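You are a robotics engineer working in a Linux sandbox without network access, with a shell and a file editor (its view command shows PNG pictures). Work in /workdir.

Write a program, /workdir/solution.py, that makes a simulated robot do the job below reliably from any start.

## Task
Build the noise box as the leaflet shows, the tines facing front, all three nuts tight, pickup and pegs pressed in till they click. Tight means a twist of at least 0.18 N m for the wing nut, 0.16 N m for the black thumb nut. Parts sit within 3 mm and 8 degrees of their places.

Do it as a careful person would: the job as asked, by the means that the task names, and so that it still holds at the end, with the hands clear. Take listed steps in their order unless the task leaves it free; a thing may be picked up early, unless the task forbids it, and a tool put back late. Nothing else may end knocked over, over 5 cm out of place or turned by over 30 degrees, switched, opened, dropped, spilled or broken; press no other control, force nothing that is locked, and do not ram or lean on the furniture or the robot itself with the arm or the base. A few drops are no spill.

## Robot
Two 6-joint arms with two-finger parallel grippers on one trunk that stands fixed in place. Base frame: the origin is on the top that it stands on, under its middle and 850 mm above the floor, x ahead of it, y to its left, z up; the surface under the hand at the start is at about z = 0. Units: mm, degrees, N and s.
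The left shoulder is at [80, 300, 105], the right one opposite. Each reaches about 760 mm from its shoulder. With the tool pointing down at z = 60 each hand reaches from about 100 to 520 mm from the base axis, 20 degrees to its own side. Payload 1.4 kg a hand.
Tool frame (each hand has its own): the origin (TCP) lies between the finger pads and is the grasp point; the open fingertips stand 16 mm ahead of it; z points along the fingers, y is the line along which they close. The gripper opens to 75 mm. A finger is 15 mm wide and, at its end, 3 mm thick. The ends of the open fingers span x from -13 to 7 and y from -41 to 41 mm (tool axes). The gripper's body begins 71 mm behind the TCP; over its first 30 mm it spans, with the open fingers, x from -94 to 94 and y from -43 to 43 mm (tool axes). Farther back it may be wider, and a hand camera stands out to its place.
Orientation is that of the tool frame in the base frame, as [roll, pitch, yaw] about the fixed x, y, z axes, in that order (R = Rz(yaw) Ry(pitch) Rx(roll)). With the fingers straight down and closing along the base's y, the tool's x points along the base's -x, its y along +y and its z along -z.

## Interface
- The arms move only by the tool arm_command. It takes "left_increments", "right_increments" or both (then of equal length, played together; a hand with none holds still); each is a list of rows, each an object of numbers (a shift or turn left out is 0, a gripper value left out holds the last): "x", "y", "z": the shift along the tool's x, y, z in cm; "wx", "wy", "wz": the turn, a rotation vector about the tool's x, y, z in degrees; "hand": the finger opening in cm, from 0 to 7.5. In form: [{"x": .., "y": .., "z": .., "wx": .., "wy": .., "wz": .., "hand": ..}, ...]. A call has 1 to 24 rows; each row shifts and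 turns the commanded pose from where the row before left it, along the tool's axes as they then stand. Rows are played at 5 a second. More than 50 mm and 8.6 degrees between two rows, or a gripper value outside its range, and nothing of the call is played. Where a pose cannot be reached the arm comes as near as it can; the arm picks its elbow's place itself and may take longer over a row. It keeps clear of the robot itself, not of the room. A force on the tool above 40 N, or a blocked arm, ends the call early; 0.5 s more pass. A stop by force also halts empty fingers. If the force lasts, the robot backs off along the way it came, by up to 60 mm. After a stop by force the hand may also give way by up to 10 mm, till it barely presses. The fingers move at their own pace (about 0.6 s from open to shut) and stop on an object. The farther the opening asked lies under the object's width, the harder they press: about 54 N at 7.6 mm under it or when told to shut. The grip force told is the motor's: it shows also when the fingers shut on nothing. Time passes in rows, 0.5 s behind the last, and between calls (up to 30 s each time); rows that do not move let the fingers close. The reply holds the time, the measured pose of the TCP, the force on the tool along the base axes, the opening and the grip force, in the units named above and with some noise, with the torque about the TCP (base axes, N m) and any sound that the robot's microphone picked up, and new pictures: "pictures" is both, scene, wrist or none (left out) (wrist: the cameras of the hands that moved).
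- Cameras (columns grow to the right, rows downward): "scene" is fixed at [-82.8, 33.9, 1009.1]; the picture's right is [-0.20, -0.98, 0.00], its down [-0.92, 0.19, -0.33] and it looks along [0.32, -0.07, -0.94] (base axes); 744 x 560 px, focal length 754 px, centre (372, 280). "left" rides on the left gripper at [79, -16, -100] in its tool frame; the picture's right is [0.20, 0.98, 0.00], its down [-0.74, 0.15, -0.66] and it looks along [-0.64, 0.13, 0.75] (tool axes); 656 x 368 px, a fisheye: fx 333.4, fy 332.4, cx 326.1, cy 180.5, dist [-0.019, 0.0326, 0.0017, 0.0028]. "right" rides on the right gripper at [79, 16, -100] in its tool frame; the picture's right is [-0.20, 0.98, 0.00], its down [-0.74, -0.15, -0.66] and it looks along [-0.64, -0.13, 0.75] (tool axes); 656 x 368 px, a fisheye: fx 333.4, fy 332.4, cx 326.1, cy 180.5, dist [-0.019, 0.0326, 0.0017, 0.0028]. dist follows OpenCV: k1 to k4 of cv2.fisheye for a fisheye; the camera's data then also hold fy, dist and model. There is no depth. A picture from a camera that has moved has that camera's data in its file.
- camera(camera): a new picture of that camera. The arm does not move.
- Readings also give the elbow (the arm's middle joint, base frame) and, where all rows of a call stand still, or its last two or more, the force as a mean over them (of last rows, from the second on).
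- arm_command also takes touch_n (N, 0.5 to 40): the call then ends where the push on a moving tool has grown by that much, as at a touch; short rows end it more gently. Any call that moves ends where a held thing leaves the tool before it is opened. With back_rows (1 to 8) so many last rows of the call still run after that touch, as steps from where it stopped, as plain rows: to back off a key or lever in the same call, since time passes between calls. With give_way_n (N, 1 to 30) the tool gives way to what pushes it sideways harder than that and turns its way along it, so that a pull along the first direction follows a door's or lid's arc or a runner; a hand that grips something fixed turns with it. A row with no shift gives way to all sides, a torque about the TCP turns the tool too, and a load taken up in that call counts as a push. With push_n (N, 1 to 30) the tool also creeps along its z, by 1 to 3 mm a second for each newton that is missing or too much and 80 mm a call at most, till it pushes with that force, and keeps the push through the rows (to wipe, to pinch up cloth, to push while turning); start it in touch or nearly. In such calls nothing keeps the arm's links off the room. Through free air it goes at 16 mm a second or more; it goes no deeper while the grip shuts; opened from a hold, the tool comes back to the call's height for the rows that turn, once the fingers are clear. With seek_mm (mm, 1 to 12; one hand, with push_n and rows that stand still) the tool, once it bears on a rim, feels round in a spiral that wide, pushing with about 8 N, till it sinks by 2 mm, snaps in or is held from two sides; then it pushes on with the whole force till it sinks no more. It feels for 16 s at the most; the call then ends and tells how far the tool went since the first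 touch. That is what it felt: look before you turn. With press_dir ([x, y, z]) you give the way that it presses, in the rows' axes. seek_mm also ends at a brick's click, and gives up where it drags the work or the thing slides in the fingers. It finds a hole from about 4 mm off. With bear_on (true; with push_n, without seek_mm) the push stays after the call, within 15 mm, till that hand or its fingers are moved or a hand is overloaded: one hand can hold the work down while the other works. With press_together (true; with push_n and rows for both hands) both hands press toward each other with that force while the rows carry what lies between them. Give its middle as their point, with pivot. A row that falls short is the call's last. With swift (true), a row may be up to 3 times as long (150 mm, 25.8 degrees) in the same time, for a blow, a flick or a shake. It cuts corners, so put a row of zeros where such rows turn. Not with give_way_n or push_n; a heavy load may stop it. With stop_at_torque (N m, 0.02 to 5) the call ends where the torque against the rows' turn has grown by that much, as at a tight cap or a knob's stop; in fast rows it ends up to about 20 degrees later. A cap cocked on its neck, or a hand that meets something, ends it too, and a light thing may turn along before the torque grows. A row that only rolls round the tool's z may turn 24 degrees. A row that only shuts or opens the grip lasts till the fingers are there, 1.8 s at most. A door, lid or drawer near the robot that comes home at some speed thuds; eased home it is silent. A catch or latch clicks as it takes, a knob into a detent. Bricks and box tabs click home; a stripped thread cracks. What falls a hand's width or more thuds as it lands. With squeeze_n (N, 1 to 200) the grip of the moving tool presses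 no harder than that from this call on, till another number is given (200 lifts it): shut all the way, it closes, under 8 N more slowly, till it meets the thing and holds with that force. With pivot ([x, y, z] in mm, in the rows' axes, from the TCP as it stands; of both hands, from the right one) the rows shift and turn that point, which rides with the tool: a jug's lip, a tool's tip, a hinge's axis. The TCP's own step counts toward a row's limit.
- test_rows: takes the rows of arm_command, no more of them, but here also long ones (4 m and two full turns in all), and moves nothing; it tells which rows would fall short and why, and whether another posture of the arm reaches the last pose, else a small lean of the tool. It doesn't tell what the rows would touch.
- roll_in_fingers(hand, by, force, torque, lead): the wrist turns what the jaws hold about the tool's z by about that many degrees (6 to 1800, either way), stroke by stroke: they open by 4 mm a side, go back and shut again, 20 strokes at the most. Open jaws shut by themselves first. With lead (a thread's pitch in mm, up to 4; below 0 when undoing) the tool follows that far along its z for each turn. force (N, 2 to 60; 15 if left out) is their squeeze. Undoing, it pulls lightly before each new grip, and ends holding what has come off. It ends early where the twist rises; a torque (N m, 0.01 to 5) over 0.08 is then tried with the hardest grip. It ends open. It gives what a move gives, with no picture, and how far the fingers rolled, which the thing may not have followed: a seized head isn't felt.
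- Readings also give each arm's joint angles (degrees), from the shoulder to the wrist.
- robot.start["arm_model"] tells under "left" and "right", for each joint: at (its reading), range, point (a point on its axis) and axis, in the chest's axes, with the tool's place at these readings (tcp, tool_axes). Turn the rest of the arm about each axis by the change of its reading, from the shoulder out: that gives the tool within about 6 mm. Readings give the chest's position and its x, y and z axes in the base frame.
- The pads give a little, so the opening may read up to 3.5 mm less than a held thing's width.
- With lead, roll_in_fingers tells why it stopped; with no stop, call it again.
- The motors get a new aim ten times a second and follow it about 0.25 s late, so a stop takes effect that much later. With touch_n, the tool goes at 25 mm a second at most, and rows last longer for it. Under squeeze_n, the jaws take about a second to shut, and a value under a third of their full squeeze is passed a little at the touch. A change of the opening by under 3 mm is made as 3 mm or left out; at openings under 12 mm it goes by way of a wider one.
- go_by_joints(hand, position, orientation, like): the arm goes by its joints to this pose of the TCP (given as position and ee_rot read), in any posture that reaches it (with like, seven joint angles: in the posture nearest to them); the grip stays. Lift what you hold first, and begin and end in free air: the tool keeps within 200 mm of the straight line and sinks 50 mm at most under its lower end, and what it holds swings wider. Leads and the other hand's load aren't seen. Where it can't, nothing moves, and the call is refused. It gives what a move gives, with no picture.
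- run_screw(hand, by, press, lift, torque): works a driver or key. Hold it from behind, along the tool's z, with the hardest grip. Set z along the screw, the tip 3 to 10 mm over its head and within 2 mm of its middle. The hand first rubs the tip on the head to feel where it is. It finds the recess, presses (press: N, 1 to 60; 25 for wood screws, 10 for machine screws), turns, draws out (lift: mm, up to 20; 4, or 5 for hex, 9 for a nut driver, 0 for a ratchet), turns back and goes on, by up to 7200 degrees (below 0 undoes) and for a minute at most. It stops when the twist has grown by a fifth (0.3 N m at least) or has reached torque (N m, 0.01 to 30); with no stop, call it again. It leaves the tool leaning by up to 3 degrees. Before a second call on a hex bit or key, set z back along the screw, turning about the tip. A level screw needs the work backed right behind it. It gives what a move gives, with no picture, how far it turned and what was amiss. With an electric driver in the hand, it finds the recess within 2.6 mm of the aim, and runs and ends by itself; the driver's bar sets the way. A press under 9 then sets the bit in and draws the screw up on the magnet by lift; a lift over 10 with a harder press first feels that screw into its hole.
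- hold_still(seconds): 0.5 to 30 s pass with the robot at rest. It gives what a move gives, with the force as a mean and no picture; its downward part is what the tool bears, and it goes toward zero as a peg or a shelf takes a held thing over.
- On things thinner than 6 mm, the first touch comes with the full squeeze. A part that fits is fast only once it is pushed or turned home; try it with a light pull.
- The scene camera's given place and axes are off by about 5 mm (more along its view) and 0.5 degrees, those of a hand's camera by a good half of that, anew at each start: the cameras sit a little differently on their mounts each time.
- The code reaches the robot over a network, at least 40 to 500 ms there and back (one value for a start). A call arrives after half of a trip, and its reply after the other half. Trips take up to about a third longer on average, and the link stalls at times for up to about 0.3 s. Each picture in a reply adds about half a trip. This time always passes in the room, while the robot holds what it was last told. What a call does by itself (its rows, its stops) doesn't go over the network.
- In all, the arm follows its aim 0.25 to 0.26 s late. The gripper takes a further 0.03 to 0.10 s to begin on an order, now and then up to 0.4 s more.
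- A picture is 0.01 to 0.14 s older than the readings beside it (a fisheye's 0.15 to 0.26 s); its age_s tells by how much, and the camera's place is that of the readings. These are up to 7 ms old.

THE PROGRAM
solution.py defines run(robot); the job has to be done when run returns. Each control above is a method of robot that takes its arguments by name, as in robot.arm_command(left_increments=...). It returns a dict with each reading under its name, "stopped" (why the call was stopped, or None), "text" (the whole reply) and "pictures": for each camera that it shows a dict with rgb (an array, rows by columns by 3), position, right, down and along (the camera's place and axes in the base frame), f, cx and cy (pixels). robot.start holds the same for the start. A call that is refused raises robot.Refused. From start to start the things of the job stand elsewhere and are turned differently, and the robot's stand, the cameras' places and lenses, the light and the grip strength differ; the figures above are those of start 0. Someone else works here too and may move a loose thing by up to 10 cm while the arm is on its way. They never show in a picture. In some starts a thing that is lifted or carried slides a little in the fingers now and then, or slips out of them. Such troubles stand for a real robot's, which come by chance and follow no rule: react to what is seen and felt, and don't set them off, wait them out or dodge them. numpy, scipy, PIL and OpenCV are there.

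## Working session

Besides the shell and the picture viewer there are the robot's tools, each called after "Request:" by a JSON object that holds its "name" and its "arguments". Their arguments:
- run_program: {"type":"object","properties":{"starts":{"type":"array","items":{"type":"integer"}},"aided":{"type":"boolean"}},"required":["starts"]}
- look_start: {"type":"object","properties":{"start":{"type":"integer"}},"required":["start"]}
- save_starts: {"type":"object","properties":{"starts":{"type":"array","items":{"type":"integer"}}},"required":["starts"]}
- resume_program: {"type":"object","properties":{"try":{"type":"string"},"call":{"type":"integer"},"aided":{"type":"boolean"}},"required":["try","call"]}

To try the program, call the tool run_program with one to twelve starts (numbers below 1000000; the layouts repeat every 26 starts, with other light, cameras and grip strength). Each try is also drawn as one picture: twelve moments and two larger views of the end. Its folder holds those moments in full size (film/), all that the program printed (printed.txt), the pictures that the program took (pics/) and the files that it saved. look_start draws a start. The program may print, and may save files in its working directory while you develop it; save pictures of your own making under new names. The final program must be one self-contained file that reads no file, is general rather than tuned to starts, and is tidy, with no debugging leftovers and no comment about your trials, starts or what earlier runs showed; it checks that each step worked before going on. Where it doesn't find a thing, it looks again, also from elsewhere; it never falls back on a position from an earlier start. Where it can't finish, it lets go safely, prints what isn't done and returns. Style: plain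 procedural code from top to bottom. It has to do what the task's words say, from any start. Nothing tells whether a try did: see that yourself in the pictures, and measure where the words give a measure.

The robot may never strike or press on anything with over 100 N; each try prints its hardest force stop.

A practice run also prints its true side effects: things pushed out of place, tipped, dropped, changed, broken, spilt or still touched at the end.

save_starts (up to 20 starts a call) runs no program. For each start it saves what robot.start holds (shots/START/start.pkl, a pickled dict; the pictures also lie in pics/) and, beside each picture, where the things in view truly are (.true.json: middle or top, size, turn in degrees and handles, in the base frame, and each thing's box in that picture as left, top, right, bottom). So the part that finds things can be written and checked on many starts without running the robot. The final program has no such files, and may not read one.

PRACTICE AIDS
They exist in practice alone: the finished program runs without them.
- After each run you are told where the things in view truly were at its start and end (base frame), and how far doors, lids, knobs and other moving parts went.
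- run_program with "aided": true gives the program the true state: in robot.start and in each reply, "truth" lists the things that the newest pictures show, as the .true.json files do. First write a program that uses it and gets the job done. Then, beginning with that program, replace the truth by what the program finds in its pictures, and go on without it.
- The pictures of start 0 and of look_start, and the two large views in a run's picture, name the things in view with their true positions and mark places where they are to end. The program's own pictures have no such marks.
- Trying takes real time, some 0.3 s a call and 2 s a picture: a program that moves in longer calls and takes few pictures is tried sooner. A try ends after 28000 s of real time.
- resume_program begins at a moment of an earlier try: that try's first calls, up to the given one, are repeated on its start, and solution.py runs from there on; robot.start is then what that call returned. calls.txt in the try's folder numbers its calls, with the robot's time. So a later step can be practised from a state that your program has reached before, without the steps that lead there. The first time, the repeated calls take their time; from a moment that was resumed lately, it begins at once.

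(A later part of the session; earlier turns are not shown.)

```bash
cd /workdir; cat src/g_planning.py src/h_finding.py
```

```text
# ---------------------------------------------------------------- planning

PARKED = np.array([0.0, -25, 80, 75, 90, 0])


def tool_pose(tips, heading, tilt):
    """The pose with the fingertips at a point, the camera facing one way and the fingers leaning that way."""
    return shift(0, 0, abs(tilt) / 10) @ pose(rz(heading) @ ry(180 - tilt), tips) @ inverse(TIPS)


def azimuth_of(hand, point):
    return np.degrees(np.arctan2(point[1] - 300 * SIDE[hand], point[0] - 60))


def hand_balls(hand, opening):
    """Balls (x, y, z, radius) in the tool's frame that cover the fingers, the gripper's body and the camera."""
    balls = []
    for z in np.linspace(16, -68, 15):
        thickness = np.interp(-z, (-16, 11, 55), (3, 7.4, 26))
        back = np.interp(-z, (-16, 6, 71), (-5, -24, -85))
        balls += [(x, side * (opening / 2 + y), z, 0) for x in np.linspace(back, 7.4, int((7.4 - back) / 7) + 2)
                  for y in (0, thickness) for side in (1, -1)]
    balls += [(x, y, -86, 16) for x in range(-80, 0, 17) for y in range(-40, 41, 20)]
    balls += [(-44, 0, z, 40) for z in (-115, -150, -185)] + [(x, -12 * SIDE[hand], -128, 24) for x in (10, 35, 60)]
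    return np.array(balls + [(84, -18 * SIDE[hand], -105, 18)], float)


def load_balls(name, T):
    points = SHAPES[name]['points']
    points = place(T, points[SHAPES[name]['rank'] < 120 / len(points)])
    return np.c_[points, np.zeros(len(points))]


def arm_balls(links):
    """Balls along the upper arm (the first six), the forearm and the wrist."""
    joints = links[1:5, :3, 3]
    points = np.vstack([np.linspace(a, b, count) for a, b, count in zip(joints, joints[1:], (6, 7, 2))])
    return np.c_[points, np.repeat([38.0, 45.0], (6, 9))]


def base_balls(hand, links):
    """Balls that cover an arm's foot and shoulder, with the margin that the robot keeps from them."""
    foot = np.array([(0, 0, 50, 45), (12, 75, 39, 34), (12, -75, 39, 34), (5, 86, -2, 32), (5, -86, -2, 32)])
    return np.vstack([foot + (60, 300 * SIDE[hand], 0, 0), np.r_[place(links[0], (23, 0, 102)), 43],
                      np.r_[place(links[1], (0, 0, 40)), 43]])


def obstacles(hand, name=None, tips=None):
    """What an arm has to keep off: solids as (planes, lowest corner, highest corner), and the balls of the other arm.

    Leaves out a part, and all that lies lower than the fingertips or right between them."""
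    solids = []
    for shape, T in [(SHAPES[other], T) for other, T in layout().items() if other != name] + [(ROOM, np.eye(4))]:
        for corners, planes in zip(shape['solids'], shape['planes']):
            corners, planes = place(T, corners), planes @ inverse(T)
            if tips is None or (corners[:, 2].max() > tips[2] and not hidden([planes], tips, tips[None] - (0, 0, 9), 1)):
                solids.append((planes, corners.min(0), corners.max(0)))
    other = 'left' if hand == 'right' else 'right'
    links = link_poses(other, arms[other]['q'] if tips is None else PARKED)
    body = hand_balls(other, 75)[::-3]
    body = np.c_[place(links[6], body[:, :3]), body[:, 3] + 8]
    return solids, np.vstack([arm_balls(links), base_balls(other, links), body]) + (0, 0, 0, 15)


def room_between(mine, theirs):
    return (cdist(mine[:, :3], theirs[:, :3]) - mine[:, 3:] - theirs[:, 3]).min()


def own_room(hand, q, balls):
    """The room between balls on the tool and the arm's own foot, shoulder and upper arm."""
    links = link_poses(hand, q)
    return room_between(np.c_[place(links[6], balls[:, :3]), balls[:, 3]], np.vstack([arm_balls(links)[:6], base_balls(hand, links)]))


def clearance(hand, q, balls, around, most=40.0):
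    """The least room between the obstacles and the arm at readings q, with these balls on its tool."""
    solids, other_arm = around
    every = np.vstack([np.c_[place(true_tool(hand, q), balls[:, :3]), balls[:, 3]], arm_balls(link_poses(hand, q))[2:]])
    centres, radii = every[:, :3], every[:, 3]
    low, high = (centres - radii[:, None]).min(0) - most, (centres + radii[:, None]).max(0) + most
    room = min(most, room_between(every, other_arm), own_room(hand, q, balls))
    for planes, first, last in solids:
        if (first < high).all() and (last > low).all():
            outside = length(np.maximum(np.maximum(first - centres, centres - last), 0)) - radii
            near = outside < room
            if near.any():
                beyond = (centres[near] @ planes[:, :3].T + planes[:, 3]).max(1) - radii[near]
                room = min(room, np.where(beyond < 0, beyond, np.maximum(beyond, outside[near])).min())
    return room


def raised(hand, T, height):
    """Joint angles for the tool that much over pose T, leaning and moved outward as far as reach and room need."""
    turn, balls, choices = rz(azimuth_of(hand, T[:3, 3])), carried_balls(hand), []
    for outward in (0, 0.3, 0.6, 0.9):
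        leaning = (joints_for(hand, pose(turn @ ry(-lean) @ turn.T @ T[:3, :3], T[:3, 3] + turn @ (outward * height, 0, height)))
                   for lean in range(0, 61, 4))
        choices += itertools.islice((q for q in leaning if q is not None), 1)
        if not choices or own_room(hand, choices[-1], balls) > 12:
            break
    return max(choices, key=lambda q: own_room(hand, q, balls), default=None)


def carried_balls(hand):
    load = arms[hand]['load']
    balls = hand_balls(hand, arms[hand]['opening'])
    return np.vstack([balls, load_balls(load['name'], load['pose'])]) if load else balls


def route(hand, goal):
    """The corners of a roomy and short way to the joint angles of the goal; None if there is none."""
    start, balls, around = arms[hand]['q'], carried_balls(hand), obstacles(hand)
    least = min(clearance(hand, start, balls, around), clearance(hand, goal, balls, around), 12) - 3
    leave, arrive = ([q] + [raised(hand, true_tool(hand, q), height) for height in (35, 80, 140)] for q in (start, goal))
    drawn_in = [np.r_[q[0], PARKED[1:5], q[5]] for q in (start, goal)]
    nodes = [q for q in leave + drawn_in + arrive[::-1] if q is not None]
    best = [(0.0, [])]
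    for k, end in enumerate(nodes[1:], 1):
        choices = [(np.inf, [])]
        for (cost, corners), begin_at in zip(best, nodes[:k]):
            span = 5 * np.abs(end - begin_at).max()
            steps = np.linspace(begin_at, end, int(span / 22) + 2)
            cost += span + 20
            for q in steps[1:]:
                if cost >= min(choices, key=lambda choice: choice[0])[0]:
                    break
                height = place(true_tool(hand, q), balls[:, :3])[:, 2].min()
                room = min(clearance(hand, q, balls, around), height + 10)
                risk = 0.006 * (40 - room) ** 2 + (0.01 * max(height - 120, 0) if arms[hand]['load'] else 0)
                cost += np.inf if room < least else risk * span / (len(steps) - 1)
            choices.append((cost, corners + [end]))
        best.append(min(choices, key=lambda choice: choice[0]))
    return best[-1][1] if np.isfinite(best[-1][0]) else None


def travel(hand, goal):
    return goal is not None and follow(hand, route(hand, goal))


def site_cost(hand, T, balls, around, rise, roll=0):
    """How awkward it is to come straight down on pose T from that much over it."""
    path = [joints_for(hand, shift(0, 0, height) @ T) for height in (-4, 0, rise / 2, rise)]
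    if any(q is None for q in path):
        return np.inf
    spare = np.minimum(JOINT_HIGH - path, path - JOINT_LOW).min() - 3
    room = min(clearance(hand, q, balls, around, 20) for q in path[1:])
    if room < 1:
        return np.inf
    far = max(length(T[:2, 3] - (60, 300 * SIDE[hand])) - 380, 0)
    return 150 / room + 60 / (spare + 0.5) ** 2 + ((path[0][5] - roll * SIDE[hand]) / 60) ** 2 + far / 40 + 20 * times_tried(hand, T)


def open_width(name):
    return min(GRIPS[name][1] + (15 if name in racked and 'peg' in name else 22), 75)


def seat_pose(name, height=0):
    return landmark('box') @ shift(*SEATS[name]) @ shift(0, 0, height)


def entry_height(name):
    """How high over its seat a part is when it meets its bolt or hole."""
    x, y, z = SEATS[name]
    return {STUDS[0][1]: STUD_TIP, POST[1]: POST_TIP}.get(y, 0) - z


def times_tried(hand, T):
    """How often the present step has come to nothing with the tool near this pose."""
    return sum(side == hand and (length(gap(T, other).reshape(2, 3)) < (30, 20)).all() for side, other in session['tried'])


def lies(T):
    return T[2, 2] < 0.7


def grip_on(name, heading, tilt):
    """The tool's pose in a part's frame. A part that lies is taken aslant from behind its top end."""
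    if lies(things[name]):
        return pose(rz(heading) @ ry(180 - tilt), (0, 0, SLIM[name] - 9)) @ shift(0, 0, 2) @ inverse(TIPS)
    return tool_pose(GRIPS[name][0], heading, tilt)


def box_in_view(hand, T, opening):
    """How many points of the box's edges a hand's camera would see with the tool at T."""
    lens, seat = session['robot'].start['pictures'][hand], inverse(camera_seat(hand))
    box = seat @ inverse(T) @ landmark('box')
    blockers = [(gripper_shape(opening), seat)] + [(SHAPES[name], box @ X) for name, X in mounted.items() if 'bell' in name]
    return len(outline(lens, SHAPES['box'], box, blockers)['points'])


def head_room(name, grip):
    """How far over a grip the fingertips pass clear of the part."""
    T = things[name]
    return max(place(T, SHAPES[name]['points'])[:, 2].max() - (T @ grip @ TIPS)[2, 3] + 8, 22)


def seat_cost(hand, name, grip, around):
    T, width, entry = seat_pose(name) @ grip, GRIPS[name][1], entry_height(name)
    cost = site_cost(hand, T, hand_balls(hand, width + 10), around, entry + 12, 90 if 'nut' in name else 0)
    if cost < np.inf:
        cost += 1000 / max(min(box_in_view(hand, shift(0, 0, height) @ T, width) for height in (0, entry + 12)) - 140, 0.1)
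    return cost


def plan_grip(name):
    """The best hand for a part and the tool's pose in the part's frame, for taking it and for fitting it."""
    anyhow, best = range(0, 360, 15), (np.inf, None)
    headings = (0, 180) if name in PERIODS else anyhow
    grips = [(tilt, headings) for tilt in (0, 8, -8, 16, -16, 24, -24, 32, -32, 40, -40)]
    if lies(things[name]):
        grips = [(side * tilt, [90 - 90 * side]) for tilt in (48, 56, 64) for side in (1, -1)]
    for hand in SIDE:
        tips = place(grip_on(name, 0, 0), TIPS[:3, 3])
        at_pick, at_seat = (obstacles(hand, name, place(T, tips)) for T in (things[name], seat_pose(name)))
        wide = hand_balls(hand, open_width(name))
        rise = max(head_room(name, grip_on(name, 0, 0)) + 3, (entry_height(name) + 12) * on_axis(name, things[name]))
        for tilt, headings in grips:
            lean_cost = (tilt / 8) ** 2 * (2 if name in SOCKETS and -45 < tilt < -10 else 0.7)
            if lean_cost + 15 > best[0]:
                continue
            picks = {h: site_cost(hand, things[name] @ grip_on(name, h, tilt), wide, at_pick, rise) for h in headings}
            if min(picks.values()) == np.inf:
                continue
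            seats = {h: seat_cost(hand, name, grip_on(name, h, tilt), at_seat)
                     for h in (headings if name in ('bridge', 'comb') else anyhow)}
            for a, b in itertools.product(picks, seats):
                cost = picks[a] + seats[b] + lean_cost
                if cost < best[0] and (a == b or name != 'comb'):
                    best = (cost, {'hand': hand, 'grip': grip_on(name, a, tilt)})
    return best[1]


def plan_turn(hand):
    """How the held part is best turned on its seat; None if it cannot be fitted as it is held."""
    load = arms[hand]['load']
    name, grip = load['name'], inverse(load['pose'])
    around = obstacles(hand, name, place(seat_pose(name) @ grip, TIPS[:3, 3]))
    turns = {'bridge': (0, 180), 'comb': (0,)}.get(name, range(0, 360, 15))
    cost, turn = min((seat_cost(hand, name, pose(rz(turn)) @ grip, around), turn) for turn in turns)
    return turn if cost < np.inf else None


def viewpoints(hand, target):
    """Joint angles from which a hand's camera has a free view of a point, the handiest first."""
    balls, around, views = hand_balls(hand, 75), obstacles(hand), []
    for heading, tilt, distance in itertools.product(range(0, 360, 30), (-15, 0, 15, 30), (220, 280, 340)):
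        R = rz(heading) @ ry(180 - tilt)
        T = pose(R, target - R @ place(camera_seat(hand), np.array([0, -0.25, 0.97]) * distance))
        q = joints_for(hand, T) if T[2, 3] > 90 else None
        if q is not None and abs(q[5]) < 105 and clearance(hand, q, balls, around) > 20:
            eye = (T @ camera_seat(hand))[:3, 3]
            if not hidden([solid[0] for solid in around[0]], eye, (target + 0.15 * (eye - target))[None], 0):
                views.append((abs(tilt) / 15 + abs(q[5]) / 60 + abs(distance - 270) / 50, q))
    return [q for _, q in sorted(views, key=lambda view: view[0])]


# ---------------------------------------------------------------- finding things

def camera_pose(picture):
    return session['scene'] if picture['camera'] == 'scene' else true_camera(picture['camera'])


def in_the_way(picture, name):
    """The shapes that may hide a thing in a picture, with their poses in the camera's frame."""
    view, hand = inverse(camera_pose(picture)), picture['camera']
    blockers = [(SHAPES[other], view @ T) for other, T in layout().items() if other != name]
    if hand in SIDE:
        seat, load = inverse(camera_seat(hand)), arms[hand]['load']
        blockers.append((gripper_shape(arms[hand]['opening']), seat))
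        if load and load['name'] != name:
            blockers.append((SHAPES[load['name']], seat @ load['pose']))
    return blockers


def developed(picture, camera):
    """Prepares a picture, with the table's tint in it; where too little of the table shows, the last one holds."""
    picture = dict(prepare(picture), camera=camera)
    points = place(inverse(camera_pose(picture)), list(itertools.product(range(80, 450, 12), range(-380, 300, 12), [0])))
    points = points[in_frame(picture, project(picture, points)) & (points[:, 2] > 0)]
    for shape, X in in_the_way(picture, None):
        points = points[~hidden(shape['planes'], inverse(X)[:3, 3], place(inverse(X), points), 3)]
    tints = picture['tints'][tuple(project(picture, points).astype(int).T[::-1])]
    tints = tints[length(tints[:, :2] - GREY[:2]) < 0.15]
    if len(tints) > 60:
        session['table', camera] = np.median(tints, 0)
    return dict(picture, table=session.get(('table', camera), GREY))


def snap(camera):
    return developed(session['robot'].camera(camera=camera)['pictures'][camera], camera)


def merit(picture, name, found):
    """How well a fitted shape agrees with a picture, by its edges and its colours, from 0 to 2."""
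    edge = found['edge']
    if found['share'] == 0:
        return 0.0
    return found['share'] + contrast(paint(picture, PAINTS[name]), edge['pixels'][None], edge, 2.5)[0]


def sight(picture, name, T, span, turn):
    """Looks for a thing within a span and a turn from pose T. Gives its pose, its merit and how much of it shows."""
    shape, mask, view = SHAPES[name], paint(picture, PAINTS[name]), inverse(camera_pose(picture))
    middle = shape['solids'][0].mean(0)
    pixel, size = length(place(view, T[:3, 3])) / picture['f'], length((shape['points'] - middle) @ T[:2, :3].T).max()
    blockers, grid = in_the_way(picture, name), np.inf
    while grid > 1.5 * pixel:
        grid = max(span / 9, 1.5 * pixel)
        step = min(np.degrees(2.5 * grid / size), 20)
        turns = np.arange(-int(turn / step), int(turn / step) + 1) * step
        starts = [view @ pose(rz(angle) @ T[:3, :3], place(T, middle)) @ shift(*-middle) for angle in turns]
        T = inverse(view) @ scan(picture, shape, starts, view[:3, :2].T, span, blockers if len(starts) < 8 else (), mask)
        span, turn = 2 * grid, min(turn, step)
    axes = block_diag(T[:3, :3], T[:3, :3]).T * (3, 3, 2.5, 0.5, 0.5, 3 if turn else 0.1)
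    found = fit(picture, shape, view @ T, axes @ axes.T, blockers, (4, 2.5, 2))
    seen = inverse(view) @ found['pose']
    eye, direction = inverse(view)[:3, 3], place(seen, middle) - inverse(view)[:3, 3]
    T = pose(rz(gap(T, seen)[5]) @ T[:3, :3], T[:3, 3])
    T[:3, 3] += eye + direction * (place(T, middle)[2] - eye[2]) / direction[2] - place(T, middle)
    return T, merit(picture, name, found), found['edge']['shown']


def blobs(picture, colour):
    """The patches of a colour in a picture: their directions in the base frame, and their solid angles."""
    mask = cv2.morphologyEx((paint(picture, (colour,)) > 0.5).astype(np.uint8), cv2.MORPH_OPEN, np.ones((2, 2)))
    _, _, stats, middles = cv2.connectedComponentsWithStats(mask)
    return zip(rays(picture, middles[1:]) @ camera_pose(picture)[:3, :3].T, stats[1:, 4] / picture['f'] ** 2)


def on_box(point, margin=0):
    return 'box' in layout() and (np.abs(place(inverse(landmark('box')), point)[:2]) < np.add((130, 80), margin)).all()


def candidates(picture, name):
    """Poses, on the table or on the box, at which a thing would cover a patch of its colour."""
    camera, corners, poses = camera_pose(picture), SHAPES[name]['solids'][0], []
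    taken = [T[:3, 3] for other, T in layout().items() if other not in (name, 'box') and name not in ('box', 'stand')]
    rests = [shift(0, 0, BOX_TOP if name == 'box' else 0)] * (name not in SOCKETS) + [pose(ry(90), (0, 0, 7.3))] * (name in fallen)
    for (direction, solid_angle), ground, rest in itertools.product(blobs(picture, PAINTS[name][0]), (0, BOX_TOP), rests):
        middle = place(rest, corners.mean(0))
        spot = camera[:3, 3] + direction * (ground + middle[2] - camera[2, 3]) / min(direction[2], -0.2)
        if direction[2] < -0.2 and 20 < spot[0] < 640 and -450 < spot[1] < 350 and (ground > 0) == (name in SEATS and on_box(spot)):
            T = shift(*(spot - middle)) @ rest
            area = cv2.contourArea(cv2.convexHull(project(picture, place(inverse(camera) @ T, corners)).astype(np.float32)))
            if 0.25 < solid_angle * picture['f'] ** 2 / (area + 1) < (3.5 if 'wing' in name else 1.6) and area > 20:
                poses += [T] if all(length(other - T[:3, 3]) > 12 for other in taken) else []
    return poses


def best_sighting(picture, name):
    """The pose at which a picture most likely shows a thing, and its merit."""
    size, best = length(SHAPES[name]['points'][:, :2]).max(), (None, 0)
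    for T in candidates(picture, name):
        if outline(picture, SHAPES[name], inverse(camera_pose(picture)) @ T, in_the_way(picture, name))['shown'] > 0.3:
            T, worth, shown = sight(picture, name, T, 3 + 0.4 * size, 180 if lies(T) else PERIODS.get(name, 0) / 2)
            if worth > best[1] and shown > (0.4 if name == 'box' else 0.65):
                best = T, worth
    return best


def find_box(picture):
    """Takes note of the box, with its sockets and bolts the right way round; tells whether it shows."""
    T, worth = best_sighting(picture, 'box')
    if worth > 0.8:
        both = [sight(picture, 'box', T @ pose(rz(turn)), 4, 1) for turn in (0, 180)]
        set_landmark('box', max(both, key=lambda found: found[1] - 0.03 * found[0][1, 0])[0], (9, 9, 0.01, 1.5))
    return worth > 0.8


def find_leaflet(picture):
    """The leaflet leans against the wall ahead."""
    found = [sight(picture, 'leaflet', pose(rz(-90), (500, y, 0)), 80, 5) for y in (-150, 0, 150)]
    things['leaflet'] = max(found, key=lambda found: found[1])[0]


def alike(name, T):
    """Of the poses in which a thing looks as it does at T, the one that is turned least from the last one known."""
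    last = things.get(name, lost.get(name))
    if last is None or lies(T) or lies(last):
        return T
    turn = yaw_of(T) - yaw_of(last)
    return T @ pose(rz(wrap(turn, PERIODS.get(name, 1e-3)) - turn))


def note_stand(picture, T):
    """Takes note of the stand and its pegs, whose heads tell which way round it is."""
    def heads_seen(S):
        heads = {name: place(inverse(camera_pose(picture)) @ S, (*STAND_HOLES[name], PEG_LENGTHS[name] - 2)) for name in racked}
        return sum(sample(paint(picture, PAINTS[name][:1]), project(picture, head[None, None]))[0, 0]
                   for name, head in heads.items() if 'peg' in name)
    lead = heads_seen(T) - heads_seen(T @ pose(rz(180)))
    if abs(lead) > 1.5 or 'stand' in (*things, *lost):
        things['stand'] = T @ pose(rz(180)) if lead < -1.5 else T
        things.update({name: things['stand'] @ shift(*STAND_HOLES[name], 6) for name in racked})


def on_axis(name, T):
    """Whether a part at pose T is right over its seat, or on it."""
    return name in SEATS and not lies(T) and length(T[:2, 3] - seat_pose(name)[:2, 3]) < 5


def loose_things():
    held = [arm['load']['name'] for arm in arms.values() if arm['load']]
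    return [name for name in ('stand', *SEATS) if name not in (*mounted, *racked, *held)
            and not (name in things and on_axis(name, things[name]))]


def notice(picture):
    """Takes note of the leaflet and of the loose things that a hand's picture shows."""
    T, worth, shown = sight(picture, 'leaflet', things['leaflet'], 30, 3)
    if worth > 1.3 and shown > 0.3:
        things['leaflet'] = T
    for name in sorted(loose_things(), key=lambda name: name in things):
        T, worth = best_sighting(picture, name)
        if worth > 1.4:
            far = length(T[:3, 3] - camera_pose(picture)[:3, 3]) > 380
            if far and name in things and length(T[:3, 3] - things[name][:3, 3]) < 25:
                continue
            if name == 'stand':
                note_stand(picture, alike(name, T))
            else:
                things[name] = alike(name, T)
```

```bash
cd /workdir; cat src/i_seeing.py; sed -n 1,250p src/j_steps.py
```

```text
# ---------------------------------------------------------------- measuring with the hands' cameras

def convinces(picture, name, found):
    if name == 'box':
        return found['share'] > 0.6
    return found['share'] > 0.65 or found['share'] > 0.45 and merit(picture, name, found) > 0.9


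def see_fingers(picture):
    """Learns from the fingers' edges how the camera sits on the hand."""
    hand = picture['camera']
    shape, seat = finger_edges(arms[hand]['opening']), SLOT[hand][10:16]

    def predict(mean):
        return inverse(camera_seat(hand, mean))
    X, H = slopes(predict, belief['mean'], seat)
    X = scan(picture, shape, [shift(0, 0, depth) @ X for depth in (-8, -4, 0, 4, 8)], X[:3, :2].T, 6)
    found = fit(picture, shape, X, H @ belief['cov'] @ H.T + np.diag([1, 1, 1, 0.1, 0.1, 0.1]) ** 2)
    if found['share'] > 0.6:
        learn(predict, seat, found)
    return found['share'] > 0.6


def see(picture, name):
    """Finds the box, or the part that is the landmark, near where it is expected, and learns from it.

    Tells whether it is there; None if too little of it would show."""
    hand, slot = picture['camera'], 'box' if name == 'box' else 'part'
    shape, blockers, indices = SHAPES[name], in_the_way(picture, name), np.r_[SLOT[hand], SLOT[slot]]

    def predict(mean):
        return inverse(true_camera(hand, mean)) @ landmark(slot, mean)
    X, H = slopes(predict, belief['mean'], indices)
    doubt = H @ belief['cov'] @ H.T
    spread, reaches = np.sqrt(np.diag(doubt)), (6, 4, 2.5, 2)
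    unsure = spread[:3].max() > 1.5
    if len(outline(picture, shape, X, blockers)['points']) < (20 if slot == 'part' else 110 if unsure else 60):
        return None
    if unsure or slot == 'part':
        turns = np.arange(-2, 3) * spread[5] if spread[5] > 1 else [0]
        depths = (0, -15, 15) if spread[2] > 6 and slot == 'box' else [0]
        X = scan(picture, shape, [X @ pose(rz(turn), (0, 0, z)) for turn in turns for z in depths],
                 true_camera(hand)[:2, :3], min(3 * spread[:2].max() + 3, 60), blockers, paint(picture, PAINTS[name]))
        reaches = (12, 9) + reaches if spread[:3].max() > 3 and slot == 'box' else reaches
    found = fit(picture, shape, X, 4 * doubt + np.diag([0.5, 0.5, 0.5, 0.2, 0.2, 0.2]) ** 2, blockers, reaches)
    if not convinces(picture, name, found):
        return False
    error = np.diag((0.1, 0.1, 0.15, 0.05, 0.05, 0.05) if slot == 'box' else (0.15, 0.15, 0.15, 3, 3, 0.5)) ** 2
    if slot == 'part':
        depth = inverse(X)[:3, 3] * 0.3 / length(shape['points'] - shape['points'].mean(0)).mean()
        error[:3, :3] += np.outer(depth, depth)
    found['information'] = np.linalg.solve(np.eye(6) + found['information'] @ error, found['information'])
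    learn(predict, indices, found)
    return True


def box_may_slide(spread):
    k = SLOT['box']
    belief['cov'][k, k] += (spread ** 2, spread ** 2, 0, (spread / 3) ** 2)


def see_box(picture):
    """Keeps track of the box, also if it has slid."""
    seen, cov = see(picture, 'box'), belief['cov'].copy()
    for spread in (3, 12):
        if seen is False:
            box_may_slide(spread)
            seen = see(picture, 'box')
    if not seen:
        belief['cov'] = cov
    return seen


def see_load(picture, spread):
    """Finds the held part anew. It is off by this spread (tool axes, at the fingertips), or more if it has slid."""
    load, seat = arms[picture['camera']]['load'], camera_seat(picture['camera'])
    name, tips = load['name'], inverse(load['pose']) @ TIPS
    shape, blockers, X = SHAPES[name], in_the_way(picture, name), inverse(seat) @ load['pose']
    A = np.array([untwist(tips @ twist(0.01 * axis) @ inverse(tips)) / 0.01 for axis in np.eye(6)]).T
    found = fit(picture, shape, X, A @ np.diag(np.square(spread)) @ A.T, blockers)
    starts = [X @ tips @ pose(ry(turn)) @ inverse(tips) for turn in range(-24, 25, 3)]
    start = scan(picture, shape, starts, seat[[0, 2], :3], 12, blockers, paint(picture, PAINTS[name]))
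    slid = fit(picture, shape, start, A @ np.diag([1.5, 0.3, 1.5, 1, 4, 1]) ** 2 @ A.T, blockers)
    strain = np.abs(untwist(inverse(X @ tips) @ found['pose'] @ tips) / spread).max()
    doubtful, gain = strain > 5 or found['share'] < 0.8 * load['share'], slid['share'] - found['share']
    if doubtful and gain > 0.02 or gain > -0.03 and merit(picture, name, slid) > merit(picture, name, found) + 0.5:
        found = slid
    if found['share'] < 0.45 or merit(picture, name, found) < 0.55:
        return False
    load.update(pose=seat @ found['pose'], share=found['share'])
    return True


def see_mounted(picture, name, height, turn):
    """Finds a part on its bolt or in its hole anew; it may be off by that height and turn."""
    box, shape, blockers = inverse(camera_pose(picture)) @ landmark('box'), SHAPES[name], in_the_way(picture, name)
    turns = np.arange(-int(turn / 4), int(turn / 4) + 1) * 4
    starts = [box @ mounted[name] @ pose(rz(angle), (0, 0, z)) for angle in turns for z in range(-height, height + 1)]
    start = scan(picture, shape, starts, box[:3, :2].T, 0, blockers, paint(picture, PAINTS[name]))
    doubt = np.diag([0.2, 0.2, 1, 0.4, 0.4, min(turn, 3) + 0.01]) ** 2
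    found, other = (fit(picture, shape, X, doubt, blockers, (4, 2.5, 2)) for X in (box @ mounted[name], start))
    if other['share'] + merit(picture, name, other) / 2 > found['share'] + merit(picture, name, found) / 2 + 0.05:
        found = other
    if not convinces(picture, name, found):
        return False
    mounted[name] = upright_on_seat(name, inverse(box) @ found['pose'])
    return True


def upright_on_seat(name, X):
    return pose(rz(yaw_of(X)), (*SEATS[name][:2], X[2, 3]))


# ---------------------------------------------------------------- looking around

LOOKOUTS = ((400, -290, 0), (200, -290, 0), (400, -90, 0), (100, -130, 0), (420, 100, 0), (250, 230, 0), (100, 120, 0))


def need(done, complaint):
    if not done:
        raise RuntimeError(complaint)


def park(hand):
    if np.abs(arms[hand]['q'] - PARKED).max() > 5:
        need(travel(hand, PARKED), f'the {hand} arm found no way to its rest')


def make_room(hand):
    park('left' if hand == 'right' else 'right')
    resume(hand)


def look_toward(target, choice=0):
    """A picture of a point from a free hand; a later choice is from another side. None if there is no such view."""
    for hand in sorted(SIDE, key=lambda hand: -SIDE[hand] * target[1]):
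        if not arms[hand]['load']:
            make_room(hand)
            views = viewpoints(hand, np.array(target, float))
            if views and travel(hand, views[choice * len(views) // 3]):
                set_fingers(hand, 75)
                return snap(hand)
    return None


def calibrate(hand):
    """Shows the fingers and the box to a hand's camera from several places."""
    side, seen = SIDE[hand], 0
    for x, y, z, turn in ((-40, 30, 170, 0), (-90, 0, 150, 45), (-10, 50, 130, -45), (-70, 40, 115, 0)):
        tips = place(landmark('box'), (x * side, y, z))
        if travel(hand, raised(hand, tool_pose(tips, azimuth_of(hand, tips) + turn * side, 0), 0)):
            for opening in () if seen else (50, 75):
                set_fingers(hand, opening)
                see_fingers(snap(hand))
            picture = snap(hand)
            seen += bool(see(picture, 'box'))
            if seen > 1:
                notice(picture)
    need(seen > 1, f'the {hand} camera does not find the box')
    park(hand)


def search_box():
    for choice in range(3):
        if choice == 0 and find_box(snap('scene')):
            return
        picture = look_toward((250, 0, BOX_TOP), choice)
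        if picture and find_box(picture):
            return
    need(False, 'the box is not found')


def search(name):
    """Looks for a thing: where it was last, where the scene camera suspects it, and all over the table."""
    if name in things:
        lost[name] = things.pop(name)
    if name in lost and name in SLIM:
        fallen.add(name)
    for choice in range(2):
        hint = best_sighting(snap('scene'), name)[0]
        for target in [T[:3, 3] for T in (lost.get(name), hint) if T is not None] + list(LOOKOUTS):
            picture = look_toward(target, choice)
            if picture:
                see_box(picture)
                notice(picture)
            if name in things:
                return
        for hand in SIDE:
            park(hand)
    need(False, f'the {name} is not found')


def survey():
    """Finds everything, and learns where the hands truly are."""
    picture = developed(session['robot'].start['pictures']['scene'], 'scene')
    find_leaflet(picture)
    box_seen = find_box(picture)
    for hand in SIDE:
        resume(hand)
        back_off(hand)
        park(hand)
    if not box_seen:
        search_box()
    box_as_given = landmark('box')
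    for hand in SIDE:
        calibrate(hand)
    if box_seen:
        session['scene'] = landmark('box') @ inverse(box_as_given) @ session['scene']
    for name in loose_things():
        if name not in things:
            search(name)


# ---------------------------------------------------------------- taking a part

def back_off(hand):
    follow(hand, [raised(hand, true_tool(hand), 15), raised(hand, true_tool(hand), 45)], 80)


def look_at_part(picture, name):
    seen = see(picture, name)
    things[name] = landmark('part')
    return seen


def hover_over(name):
    """Brings the best hand over a part, following it if it has been moved; gives the plan for its grip."""
    for _ in range(5):
        if name not in things:
            search(name)
        plan, expected = plan_grip(name), things[name]
        need(plan, f'there is no room to take the {name}')
        hand = plan['hand']
        make_room(hand)
        session['trying'] = hand, expected @ plan['grip']
        set_fingers(hand, open_width(name))
        need(travel(hand, raised(hand, expected @ plan['grip'], max(head_room(name, plan['grip']) + 22, 55))), f'there is no way to the {name}')
        picture = snap(hand)
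        see_box(picture)
        notice(picture)
        moved = gap(expected, things[name])
        if length(moved[:3]) < 12 and length(moved[3:]) < 12:
            set_landmark('part', things[name], (3, 3, 2 if on_axis(name, expected) else 0.5,
                                                3 if name in PERIODS or lies(expected) else 0.01))
            if look_at_part(picture, name):
                return plan
            session['tried'].append(session.pop('trying'))
            search('stand' if name in racked else name)
    need(False, f'the {name} is not seen clearly')


def take(name):
    """Shuts the fingers on a part; gives the hand."""
    plan = hover_over(name)
    hand, grip = plan['hand'], plan['grip']

    def look():
        picture = snap(hand)
        see_box(picture)
        need(look_at_part(picture, name), f'the {name} is no longer in its place')
    above = shift(0, 0, head_room(name, grip))
    need(follow(hand, [joints_for(hand, above @ things[name] @ grip)], 80), f'the way to the {name} is blocked')
    look()
    settle(hand, above @ things[name] @ grip, ROUGH, TIPS[:3, 3], 4)
    need(glide(hand, shift(0, 0, 2) @ things[name] @ grip), f'the way to the {name} is blocked')
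    for _ in range(3):
        look()
        if size_of(miss(hand, things[name] @ grip, TIPS[:3, 3]) / GRASP) < 1.3:
            break
        settle(hand, things[name] @ grip, GRASP, TIPS[:3, 3], 6)
    need(size_of(miss(hand, things[name] @ grip, TIPS[:3, 3]) / GRASP) < 3, f'the fingers do not get round the {name}')
    need(abs(set_fingers(hand, 0) + 1.2 - GRIPS[name][1]) < 3, f'the fingers missed the {name}')
    see_box(snap(hand))
    origin = things.pop(name)
    offset = untwist(inverse(true_tool(hand) @ TIPS) @ origin @ grip @ TIPS) * (1, 0, 1, 0, 1, 0)
    arms[hand]['load'] = {'name': name, 'pose': TIPS @ twist(offset) @ inverse(grip @ TIPS), 'turn': 0, 'share': 0.8,
                          'origin': origin, 'racked': racked & {name}, 'clicks': session['clicks']}
    racked.discard(name)
    return hand


def holds(hand):
    return arms[hand]['opening'] > 2


def look_at_load(hand, spread=(0.2, 0.1, 0.1, 0.2, 0.4, 0.2)):
    name = arms[hand]['load']['name']
    need(holds(hand), f'the {name} has slipped out')
    picture = snap(hand)
    box_seen = see_box(picture)
    need(see_load(picture, spread), f'the {name} is not seen in the fingers')
    return box_seen


def lift(hand):
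    """Raises the held part clear of the ground, or of its bolt, unless it is so already."""
    load = arms[hand]['load']
    name, T = load['name'], true_tool(hand) @ load['pose']
    height = entry_height(name) + 11 - off_seat(hand)[1] if on_axis(name, T) else load['origin'][2, 3] + 24 - T[2, 3]
    if height > 6:
        need(glide(hand, shift(0, 0, height) @ true_tool(hand)), f'the {name} cannot be lifted')


# ---------------------------------------------------------------- fitting a part

ROUGH = np.array([3, 3, 6, 3, 3, 5])
GRASP = np.array([0.8, 0.8, 0.8, 1.3, 1.3, 1.6])
FINE = np.array([0.4, 0.4, 1.0, 1.2, 1.2, 1.2])


def tool_over_seat(hand, height):
    load = arms[hand]['load']
    return seat_pose(load['name'], height) @ pose(rz(load['turn'])) @ inverse(load['pose'])


def load_in_box(hand):
    return inverse(landmark('box')) @ true_tool(hand) @ arms[hand]['load']['pose']


def off_seat(hand):
    """How far the held part is beside its seat, and how far over it."""
    name = arms[hand]['load']['name']
    hole = (0, 0, CROWNS.get(name, 0))
    offset = place(load_in_box(hand), hole) - hole - SEATS[name]
    return length(offset[:2]), offset[2]


def look_at_seat(hand):
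    need(look_at_load(hand), 'the box is not seen')


def line_up(hand, entry, height, slack, aside):
    """Holds the part that high over its entry, where a dip will bring it onto it."""
    load = arms[hand]['load']
    tolerance = slack * FINE * (1, 1, 1, 1, 1, 0.6 if load['name'] in ('bridge', 'comb') else 4)
    for count in range(5):
        q = joints_for(hand, tool_over_seat(hand, entry - 1.5) @ shift(*aside, 0))
        need(q is not None, f'the place of the {load["name"]} is out of reach')
        T, hole = true_tool(hand, q - shoulder_step(hand, q, height + 1.5)), place(load['pose'], (0, 0, CROWNS.get(load['name'], 0)))
        if size_of(miss(hand, T, hole) / tolerance) < 1.2 + 0.1 * count:
            return
        settle(hand, T, tolerance, hole, 8)
        look_at_seat(hand)


def is_threaded(hand):
    """Whether the held part is on its bolt or in its hole."""
    name, (beside, over) = arms[hand]['load']['name'], off_seat(hand)
    slack, depth = (2.2, 1.8) if 'nut' in name else (4.5, 3.5)
    return beside < slack and over < entry_height(name) - CROWNS.get(name, 0) - depth


def press(hand, force):
    bear_down(hand, tool_over_seat(hand, 0), arms[hand]['load']['pose'][:3, 3], force)
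    box_may_slide(0.5)


def feel_height(hand, height):
    """Corrects the held part's distance from the camera, which pictures tell badly, by the height at which it has landed."""
    load, (beside, over) = arms[hand]['load'], off_seat(hand)
    if beside < 4 and abs(over - height) < 5:
        sight = load['pose'][:3, 3] - camera_seat(hand)[:3, 3]
        load['pose'] = shift(*(0.8 * sight * (height - over) / (true_tool(hand)[2, :3] @ sight))) @ load['pose']
```

```bash
cd /workdir; sed -n 251,420p src/j_steps.py; cat src/k_run.py; cat dev/dbg.py; cat dev/lg.sh
```

```text
def thread_on(hand):
    """Brings the held part onto its bolt or into its hole."""
    load, turn = arms[hand]['load'], plan_turn(hand)
    name, crown = load['name'], CROWNS.get(load['name'], 0)
    need(turn is not None, f'the {name} cannot be fitted as it is held')
    load['turn'], entry = turn, entry_height(name) - crown
    session['trying'] = hand, tool_over_seat(hand, 0)
    need(travel(hand, raised(hand, tool_over_seat(hand, entry + crown + 12), 0)), f'the {name} did not get to its place')
    look_at_seat(hand)
    if crown:
        glide(hand, tool_over_seat(hand, entry + 10), 30)
        look_at_seat(hand)
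    for aside in ((0, 0), (0, 0), (0, 0), (1.3, 0), (-1.3, 0), (0, 0.8), (0, -0.8)):
        line_up(hand, entry, 7, 3, aside)
        line_up(hand, entry, 4, 1, aside)
        dip(hand, off_seat(hand)[1] - entry + 10)
        box_may_slide(0.3)
        look_at_seat(hand)
        if name in SOCKETS and not is_threaded(hand) and off_seat(hand)[0] < 2.5:
            press(hand, 9)
            look_at_seat(hand)
        if is_threaded(hand):
            return
        if 'nut' not in name:
            feel_height(hand, entry - 1)
        dip(hand, off_seat(hand)[1] - entry - 7)
        look_at_seat(hand)
    need(False, f'the {name} does not go on')


def let_go(hand, opening):
    name = arms[hand]['load']['name']
    mounted[name], arms[hand]['load'] = upright_on_seat(name, load_in_box(hand)), None
    set_fingers(hand, opening)


def look_at_mounted(hand, name, height, turn):
    picture = snap(hand)
    box_may_slide(0.5)
    see_box(picture)
    return see_mounted(picture, name, height, turn if name in PERIODS else 0)


def is_down(name):
    return mounted[name][2, 3] < SEATS[name][2] + 3.5


def press_home(hand):
    """Pushes the held part straight down, harder and harder, till it clicks."""
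    load = arms[hand]['load']
    for force in (12, 20, 26, 32, 37):
        if session['clicks'] == load['clicks']:
            press(hand, force)
            look_at_seat(hand)
    need(session['clicks'] > load['clicks'], f'the {load["name"]} does not click')
    clicked.add(load['name'])


def set_down(hand):
    """Lowers the held part along its bolt or into its hole, and leaves it on its seat."""
    name = arms[hand]['load']['name']
    if name in PRESSED:
        press_home(hand)
    for depth in () if name in PRESSED else (3, 7, 12):
        glide(hand, tool_over_seat(hand, -depth), 30)
        box_may_slide(1)
        look_at_seat(hand)
        if off_seat(hand)[1] < 2:
            break
    let_go(hand, min(GRIPS[name][1] + 12, 75))
    back_off(hand)
    need(look_at_mounted(hand, name, 5, 3), f'the {name} is not seen on its seat')
    need(is_down(name), f'the {name} is not down on its seat')


# ---------------------------------------------------------------- screwing a nut down

def swing(hand, T, name, angles, rise=0):
    """Joint angles for the tool at pose T, turned about a nut's bolt by each angle, as far as the arm gets."""
    axis, path = seat_pose(name), []
    for angle in angles:
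        q = joints_for(hand, axis @ pose(rz(angle), (0, 0, rise)) @ inverse(axis) @ T)
        if q is None or abs(q[5]) > 110 or (path and abs(q[5] - path[-1][5]) > 30):
            break
        path.append(q)
    return path


def twist_of(hand):
    return session['reply'][hand + '_wrist_torque'][2]


def turn_nut(hand, name):
    """Turns the gripped nut as far as the wrist goes, or till it is tight. Gives the angle and whether it is tight."""
    start, tight = true_tool(hand), False
    if not (follow(hand, swing(hand, start, name, range(-6, -200, -6), -6), 200, stop_at_torque=0.12) and twist_of(hand) < 0.2):
        for q in swing(hand, true_tool(hand), name, range(-6, -200, -6), -8):
            play(hand, [q + REST] * 3)
            tight = twist_of(hand) > (0.42 if 'wing' in name else 0.34)
            if tight or not holds(hand):
                break
    return (yaw_of(start) - yaw_of(true_tool(hand)) + 30) % 360 - 30, tight


def nut_grip(name, heading):
    return landmark('box') @ mounted[name] @ tool_pose(GRIPS[name][0], heading, 0)


def nut_opening(name):
    return 48 if 'wing' in name else 40


def grip_nut_anew(hand, name):
    """Takes the nut with the hand and from the side that leave the longest stroke; gives that hand."""
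    _, side, heading = max((len(swing(side, nut_grip(name, heading), name, range(0, -200, -10))) + 3 * (side == hand), side, heading)
                           for side in SIDE for heading in ((0, 180) if 'wing' in name else range(0, 360, 20)))
    back = swing(side, nut_grip(name, heading), name, range(0, -200, -10), 3)
    need(back, f'the {name} is out of reach')
    apart = [np.abs(q - arms[side]['q']).max() for q in back]
    if min(apart) < 25:
        follow(side, back[np.argmin(apart)::-1], 200)
    else:
        back_off(hand)
        make_room(side)
        set_fingers(side, nut_opening(name))
        need(travel(side, raised(side, nut_grip(name, heading), 30)), f'there is no way to the {name}')
        look_at_mounted(side, name, 2, 12)
        glide(side, shift(0, 0, 3) @ nut_grip(name, heading))
    need(look_at_mounted(side, name, 2, 12) or look_at_mounted(side, name, 6, 90), f'the {name} is not seen on its bolt')
    settle(side, nut_grip(name, heading), (1, 1, 1, 1.5, 1.5, 4), TIPS[:3, 3], 6)
    need(abs(set_fingers(side, 0) + 1.2 - GRIPS[name][1]) < 3, f'the fingers missed the {name}')
    return side


def start_nut(hand):
    """Gives the held nut its first turn on the bolt, and leaves it there."""
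    name = arms[hand]['load']['name']
    turn_nut(hand, name)
    let_go(hand, nut_opening(name))


def screw_down(hand, name):
    """Screws a nut down on its bolt, stroke by stroke, till it is tight."""
    for _ in range(2 * int(entry_height(name)) + 12):
        hand = grip_nut_anew(hand, name)
        angle, tight = turn_nut(hand, name)
        set_fingers(hand, nut_opening(name))
        mounted[name] = mounted[name] @ pose(rz(-angle), (0, 0, -angle / 360))
        if tight:
            back_off(hand)
            need(look_at_mounted(hand, name, 2, 40), f'the {name} is not seen on its seat')
            need(is_down(name), f'the {name} binds before it is down')
            return
    need(False, f'the {name} does not get tight')


# ---------------------------------------------------------------- the job

ATTEMPTS = 8


def check_seat(name):
    """Looks whether a part that is in no hand is on its seat, and if so, how far down."""
    mounted.setdefault(name, shift(*SEATS[name]))
    for choice in range(2):
        picture = look_toward(seat_pose(name)[:3, 3], choice)
        if picture and see_box(picture) and see_mounted(picture, name, 8, 90 if 'wing' in name else 0):
            if not ('nut' in name or name in clicked or (name not in PRESSED and is_down(name))):
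                things[name] = landmark('box') @ mounted.pop(name)
            return
    if name not in clicked:
        lost[name] = landmark('box') @ mounted.pop(name)


def mount(name):
    """Puts a part in its place, from whatever state an earlier attempt has left."""
    hand = next((hand for hand in SIDE if arms[hand]['load']), None)
    if hand is None and name not in things:
        check_seat(name)
    if name not in mounted:
        if hand is None or not is_threaded(hand):
            hand = hand or take(name)
            lift(hand)
            look_at_load(hand, (0.7, 0.3, 0.3, 0.5, 1, 0.5))
            thread_on(hand)
        (start_nut if 'nut' in name else set_down)(hand)
    if 'nut' in name:
        screw_down(hand or 'right', name)


def put_back(hand):
    """Sets the held part down where it was taken."""
    load = arms[hand]['load']
    name, T = load['name'], load['origin'] @ inverse(load['pose'])
    lift(hand)
    need(travel(hand, raised(hand, T, 24)), f'the {name} cannot be put back')
    settle(hand, shift(0, 0, 15) @ T, FINE, load['pose'][:3, 3])
    glide(hand, shift(0, 0, -1) @ T, 30)
    things[name], arms[hand]['load'] = load['origin'], None
    racked.update(load['racked'])


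def recover(name, keep):
    """Brings the hands into the open after a failed step; a part that is still held may be kept."""
    if 'trying' in session:
        session['tried'].append(session.pop('trying'))
    for hand, arm in arms.items():
        resume(hand)
        if arm['load'] and not holds(hand):
            lost[name], arm['load'] = true_tool(hand) @ arm['load']['pose'], None
        if arm['load'] and not keep:
            if is_threaded(hand):
                let_go(hand, arm['opening'] + 12)
            else:
                put_back(hand)
        if not arm['load'] and np.abs(arm['q'] - PARKED).max() > 5:
            set_fingers(hand, max(arm['opening'], GRIPS[name][1] + 12 if name in GRIPS else 75))
            back_off(hand)
            travel(hand, PARKED)


def attempt(name):
    """Does a step, with several attempts; tells whether it is done."""
    session['tried'] = []
    for count in range(ATTEMPTS):
        try:
            if count:
                recover(name, keep=count % 2)
            survey() if name == 'survey' else mount(name)
            return True
        except (RuntimeError, session['robot'].Refused) as trouble:
            print(f'{name}: {trouble}')
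    return False


def withdraw(name):
    """Puts down what is still held and brings both hands to rest."""
    for _ in range(3):
        try:
            return recover(name, keep=False)
        except (RuntimeError, session['robot'].Refused) as trouble:
            print(f'{name}: {trouble}')


def run(robot):
    begin(robot)
    steps = ['survey', *SEATS]
    while steps and attempt(steps[0]):
        steps.pop(0)
    withdraw(steps[0] if steps else 'end')
    print('Not done: ' + ', '.join(steps) if steps else 'The noise box is built.')
"""wraps lib functions for logging"""
from tru import *
from rec import Rec
import sys, time, traceback
LOG = {}
def log(*a):
    print(f"[{LOG['R'].n} {session['reply']['time_s']:.0f}s]", *a, file=LOG['f']); LOG['f'].flush()
def wrap_fn(name, after):
    f = getattr(lib, name)
    def g(*a, **k):
        n = LOG['R'].n; r = f(*a, **k); after(r, LOG['R'].n - n, *a, **k); return r
    setattr(lib, name, g)
def fmt(v): return '[' + ' '.join(f'{x:.1f}' for x in np.ravel(v)) + ']'
def hook(robot):
    R = Rec(robot); LOG.update(R=R, f=open('log.txt', 'w'), fits=open('fits.pkl', 'wb'), last=None, quiet=False)
    def a_fit(r, n, picture, shape, X, doubt, blockers=(), reaches=None):
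        name = next((k for k, s in SHAPES.items() if s is shape), 'fingers'); h = picture['camera']
        r['count'] = int(r['edge'].get('found', np.zeros(1)).sum()); r['merit'] = lib.merit(picture, name, r) if name in PAINTS else 0
        LOG['last'] = (r, untwist(inverse(X) @ r['pose'])); r['start'] = X; LOG['both'] = LOG.get('both', [])[-1:] + [LOG['last']]
        if LOG['quiet'] and r['merit'] < 1.2: return
        pickle.dump(dict(name=name, n=R.n, cam=h, pose=r['pose'], start=X, share=r['share'], merit=r['merit'], pixels=r['edge']['pixels'].astype(np.float32), found=r['edge'].get('found'), k=LOG.get('k' + str(h), 0), quiet=LOG['quiet'],
                         C=camera_pose(picture), seat=camera_seat(h) if h in SIDE else None, opening=arms[h]['opening'] if h in SIDE else None, held=bool(h in SIDE and arms[h]['load']), layout=None if LOG['quiet'] else layout()), LOG['fits']); LOG['fits'].flush()
    wrap_fn('fit', a_fit)
    f0 = lib.sight
    def sight_(*a):
        LOG['quiet'] = True; r = f0(*a); LOG['quiet'] = False; LOG['last'] = None; return r
    lib.sight = sight_
    n0 = lib.notice
    def notice_(p):
        old = dict(things); n0(p)
        log('  notice', '; '.join(f"{k} {fmt(T[:3, 3])}" + (f" moved {length(T[:3, 3] - old[k][:3, 3]):.0f}" if k in old else ' new') for k, T in things.items() if k not in racked and (k not in old or length(T[:3, 3] - old[k][:3, 3]) > 6)))
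    lib.notice = notice_
    def a_snap(r, n, cam): LOG['k' + cam] = LOG.get('k' + cam, 0) + 1; LOG['last'] = None
    wrap_fn('snap', a_snap)
    def q(F): return f"{F['share']:.2f}/{F['merit']:.2f} {F['count']}"
    def a_see(r, n, picture, name, *a, **k):
        if LOG['last']: F, d = LOG['last']; log('  see', name, r, q(F), fmt(d))
        LOG['last'] = None
    wrap_fn('see', a_see)
    def a_load(r, n, picture, *a, **k):
        hand = picture['camera']; L = arms[hand]['load']; X = lib.load_in_box(hand); (F, d), (G, e) = LOG['both'][-2:]
        took = r and np.allclose(L['pose'], camera_seat(hand) @ G['pose'])
        log('  load', r, q(F), fmt(d), f"SLID {q(G)} {fmt(untwist(inverse(F['start']) @ G['pose']))}" if took or not r else '', 'rel', fmt(untwist(inverse(shift(*SEATS[L['name']]) @ pose(rz(L['turn']))) @ X)), 'open', arms[hand]['opening'], 'F', fmt(session['reply'][hand + '_wrist_force']))
    wrap_fn('see_load', a_load)
    def a_mounted(r, n, picture, name, *a, **k):
        F, d = LOG['last']; log('  mounted', name, r, q(F), 'z', f'{mounted[name][2, 3] - SEATS[name][2]:.1f} yaw {yaw_of(mounted[name]):.0f}')
    wrap_fn('see_mounted', a_mounted)
    wrap_fn('turn_nut', lambda r, n, hand, name: log(' turned', hand, f'{r[0]:.0f}', r[1], n, 'Tz', session['reply'][hand + '_wrist_torque'][2], 'box', fmt(belief['mean'][SLOT['box']])))
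    wrap_fn('settle', lambda r, n, hand, T, tol, point=(0, 0, 0), *a, **k: log(' settle', r, n, fmt(miss(hand, T, point))))
    def a_bear(r, n, hand, T, point, force): log(' bear', force, r, fmt(miss(hand, T, point)), 'F', fmt(session['reply'][hand + '_wrist_force']))
    wrap_fn('bear_down', a_bear)
    wrap_fn('feel_height', lambda r, n, hand, h: log(' felt', fmt(lib.off_seat(hand))))
    wrap_fn('plan_turn', lambda r, n, hand: log(' turn', r))
    wrap_fn('dip', lambda r, n, hand, d: log(' dip', f'{d:.1f}', r))
    wrap_fn('glide', lambda r, n, hand, T, *a, **k: log(' glide', r, fmt(miss(hand, T, (0, 0, 0)))))
    wrap_fn('travel', lambda r, n, hand, q, *a, **k: log(' travel', hand, r, fmt(true_tool(hand)[:3, 3])))
    wrap_fn('plan_grip', lambda r, n, name, *a, **k: log('PLAN', name, r and (r['hand'], 'tilt %.0f' % np.degrees(np.arcsin(-r['grip'][2, 0])))))
    nd = lib.need
    def need_(done, c):
        if not done: log('TROUBLE', c)
        nd(done, c)
    lib.need = need_
    def a_note(r, n, reply):
        for l in reply.get('text', '').split('\n'):
            if 'heard' in l: log('SOUND', l, 'F', fmt(reply['left_wrist_force']), fmt(reply['right_wrist_force']))
        if reply.get('stopped'): log('STOP', reply['stopped'][:90])
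    wrap_fn('note', a_note)
    return R


def truth_now(robot):
    return robot.camera(camera='scene').get('truth')
def save(tag=''):
    pickle.dump((belief, arms, things, mounted, {k: v for k, v in session.items() if k not in ('robot', 'reply')}, racked, clicked, lost, fallen), open(f'state{LOG["R"].n + LOG.get("base", 0)}.pkl', 'wb')); log('STATE', LOG['R'].n + LOG.get('base', 0), tag)
def restore(R, run, n):
    import glob
    S = pickle.load(open(glob.glob(f'/workdir/runs/{run}*/state{n}.pkl')[0], 'rb'))
    for d, s in zip((belief, arms, things, mounted, session), S): d.update(s)
    racked.intersection_update(S[5]); clicked.update(S[6] if len(S) > 6 else ()); lost.update(S[7] if len(S) > 7 else {}); fallen.update(S[8] if len(S) > 8 else ()); session.update(robot=R, reply=dict(R.start, time_s=R.start.get('time_s', 0))); LOG['base'] = n
#!/bin/bash
# lg.sh run from to [all]
awk -v a=$2 -v b=$3 '{n=substr($1,2)+0} n>=a && n<=b' /workdir/runs/$1/log.txt | if [ -z "$4" ]; then grep -v "see box True\|notice $"; else cat; fi | sed 's/  */ /g; s/ [0-9]*s\]/]/; s/ open [0-9.]* F/ F/; s/True/T/; s/-0\.0/0/g; s/\b0\.0\b/0/g' | cut -c1-150
```

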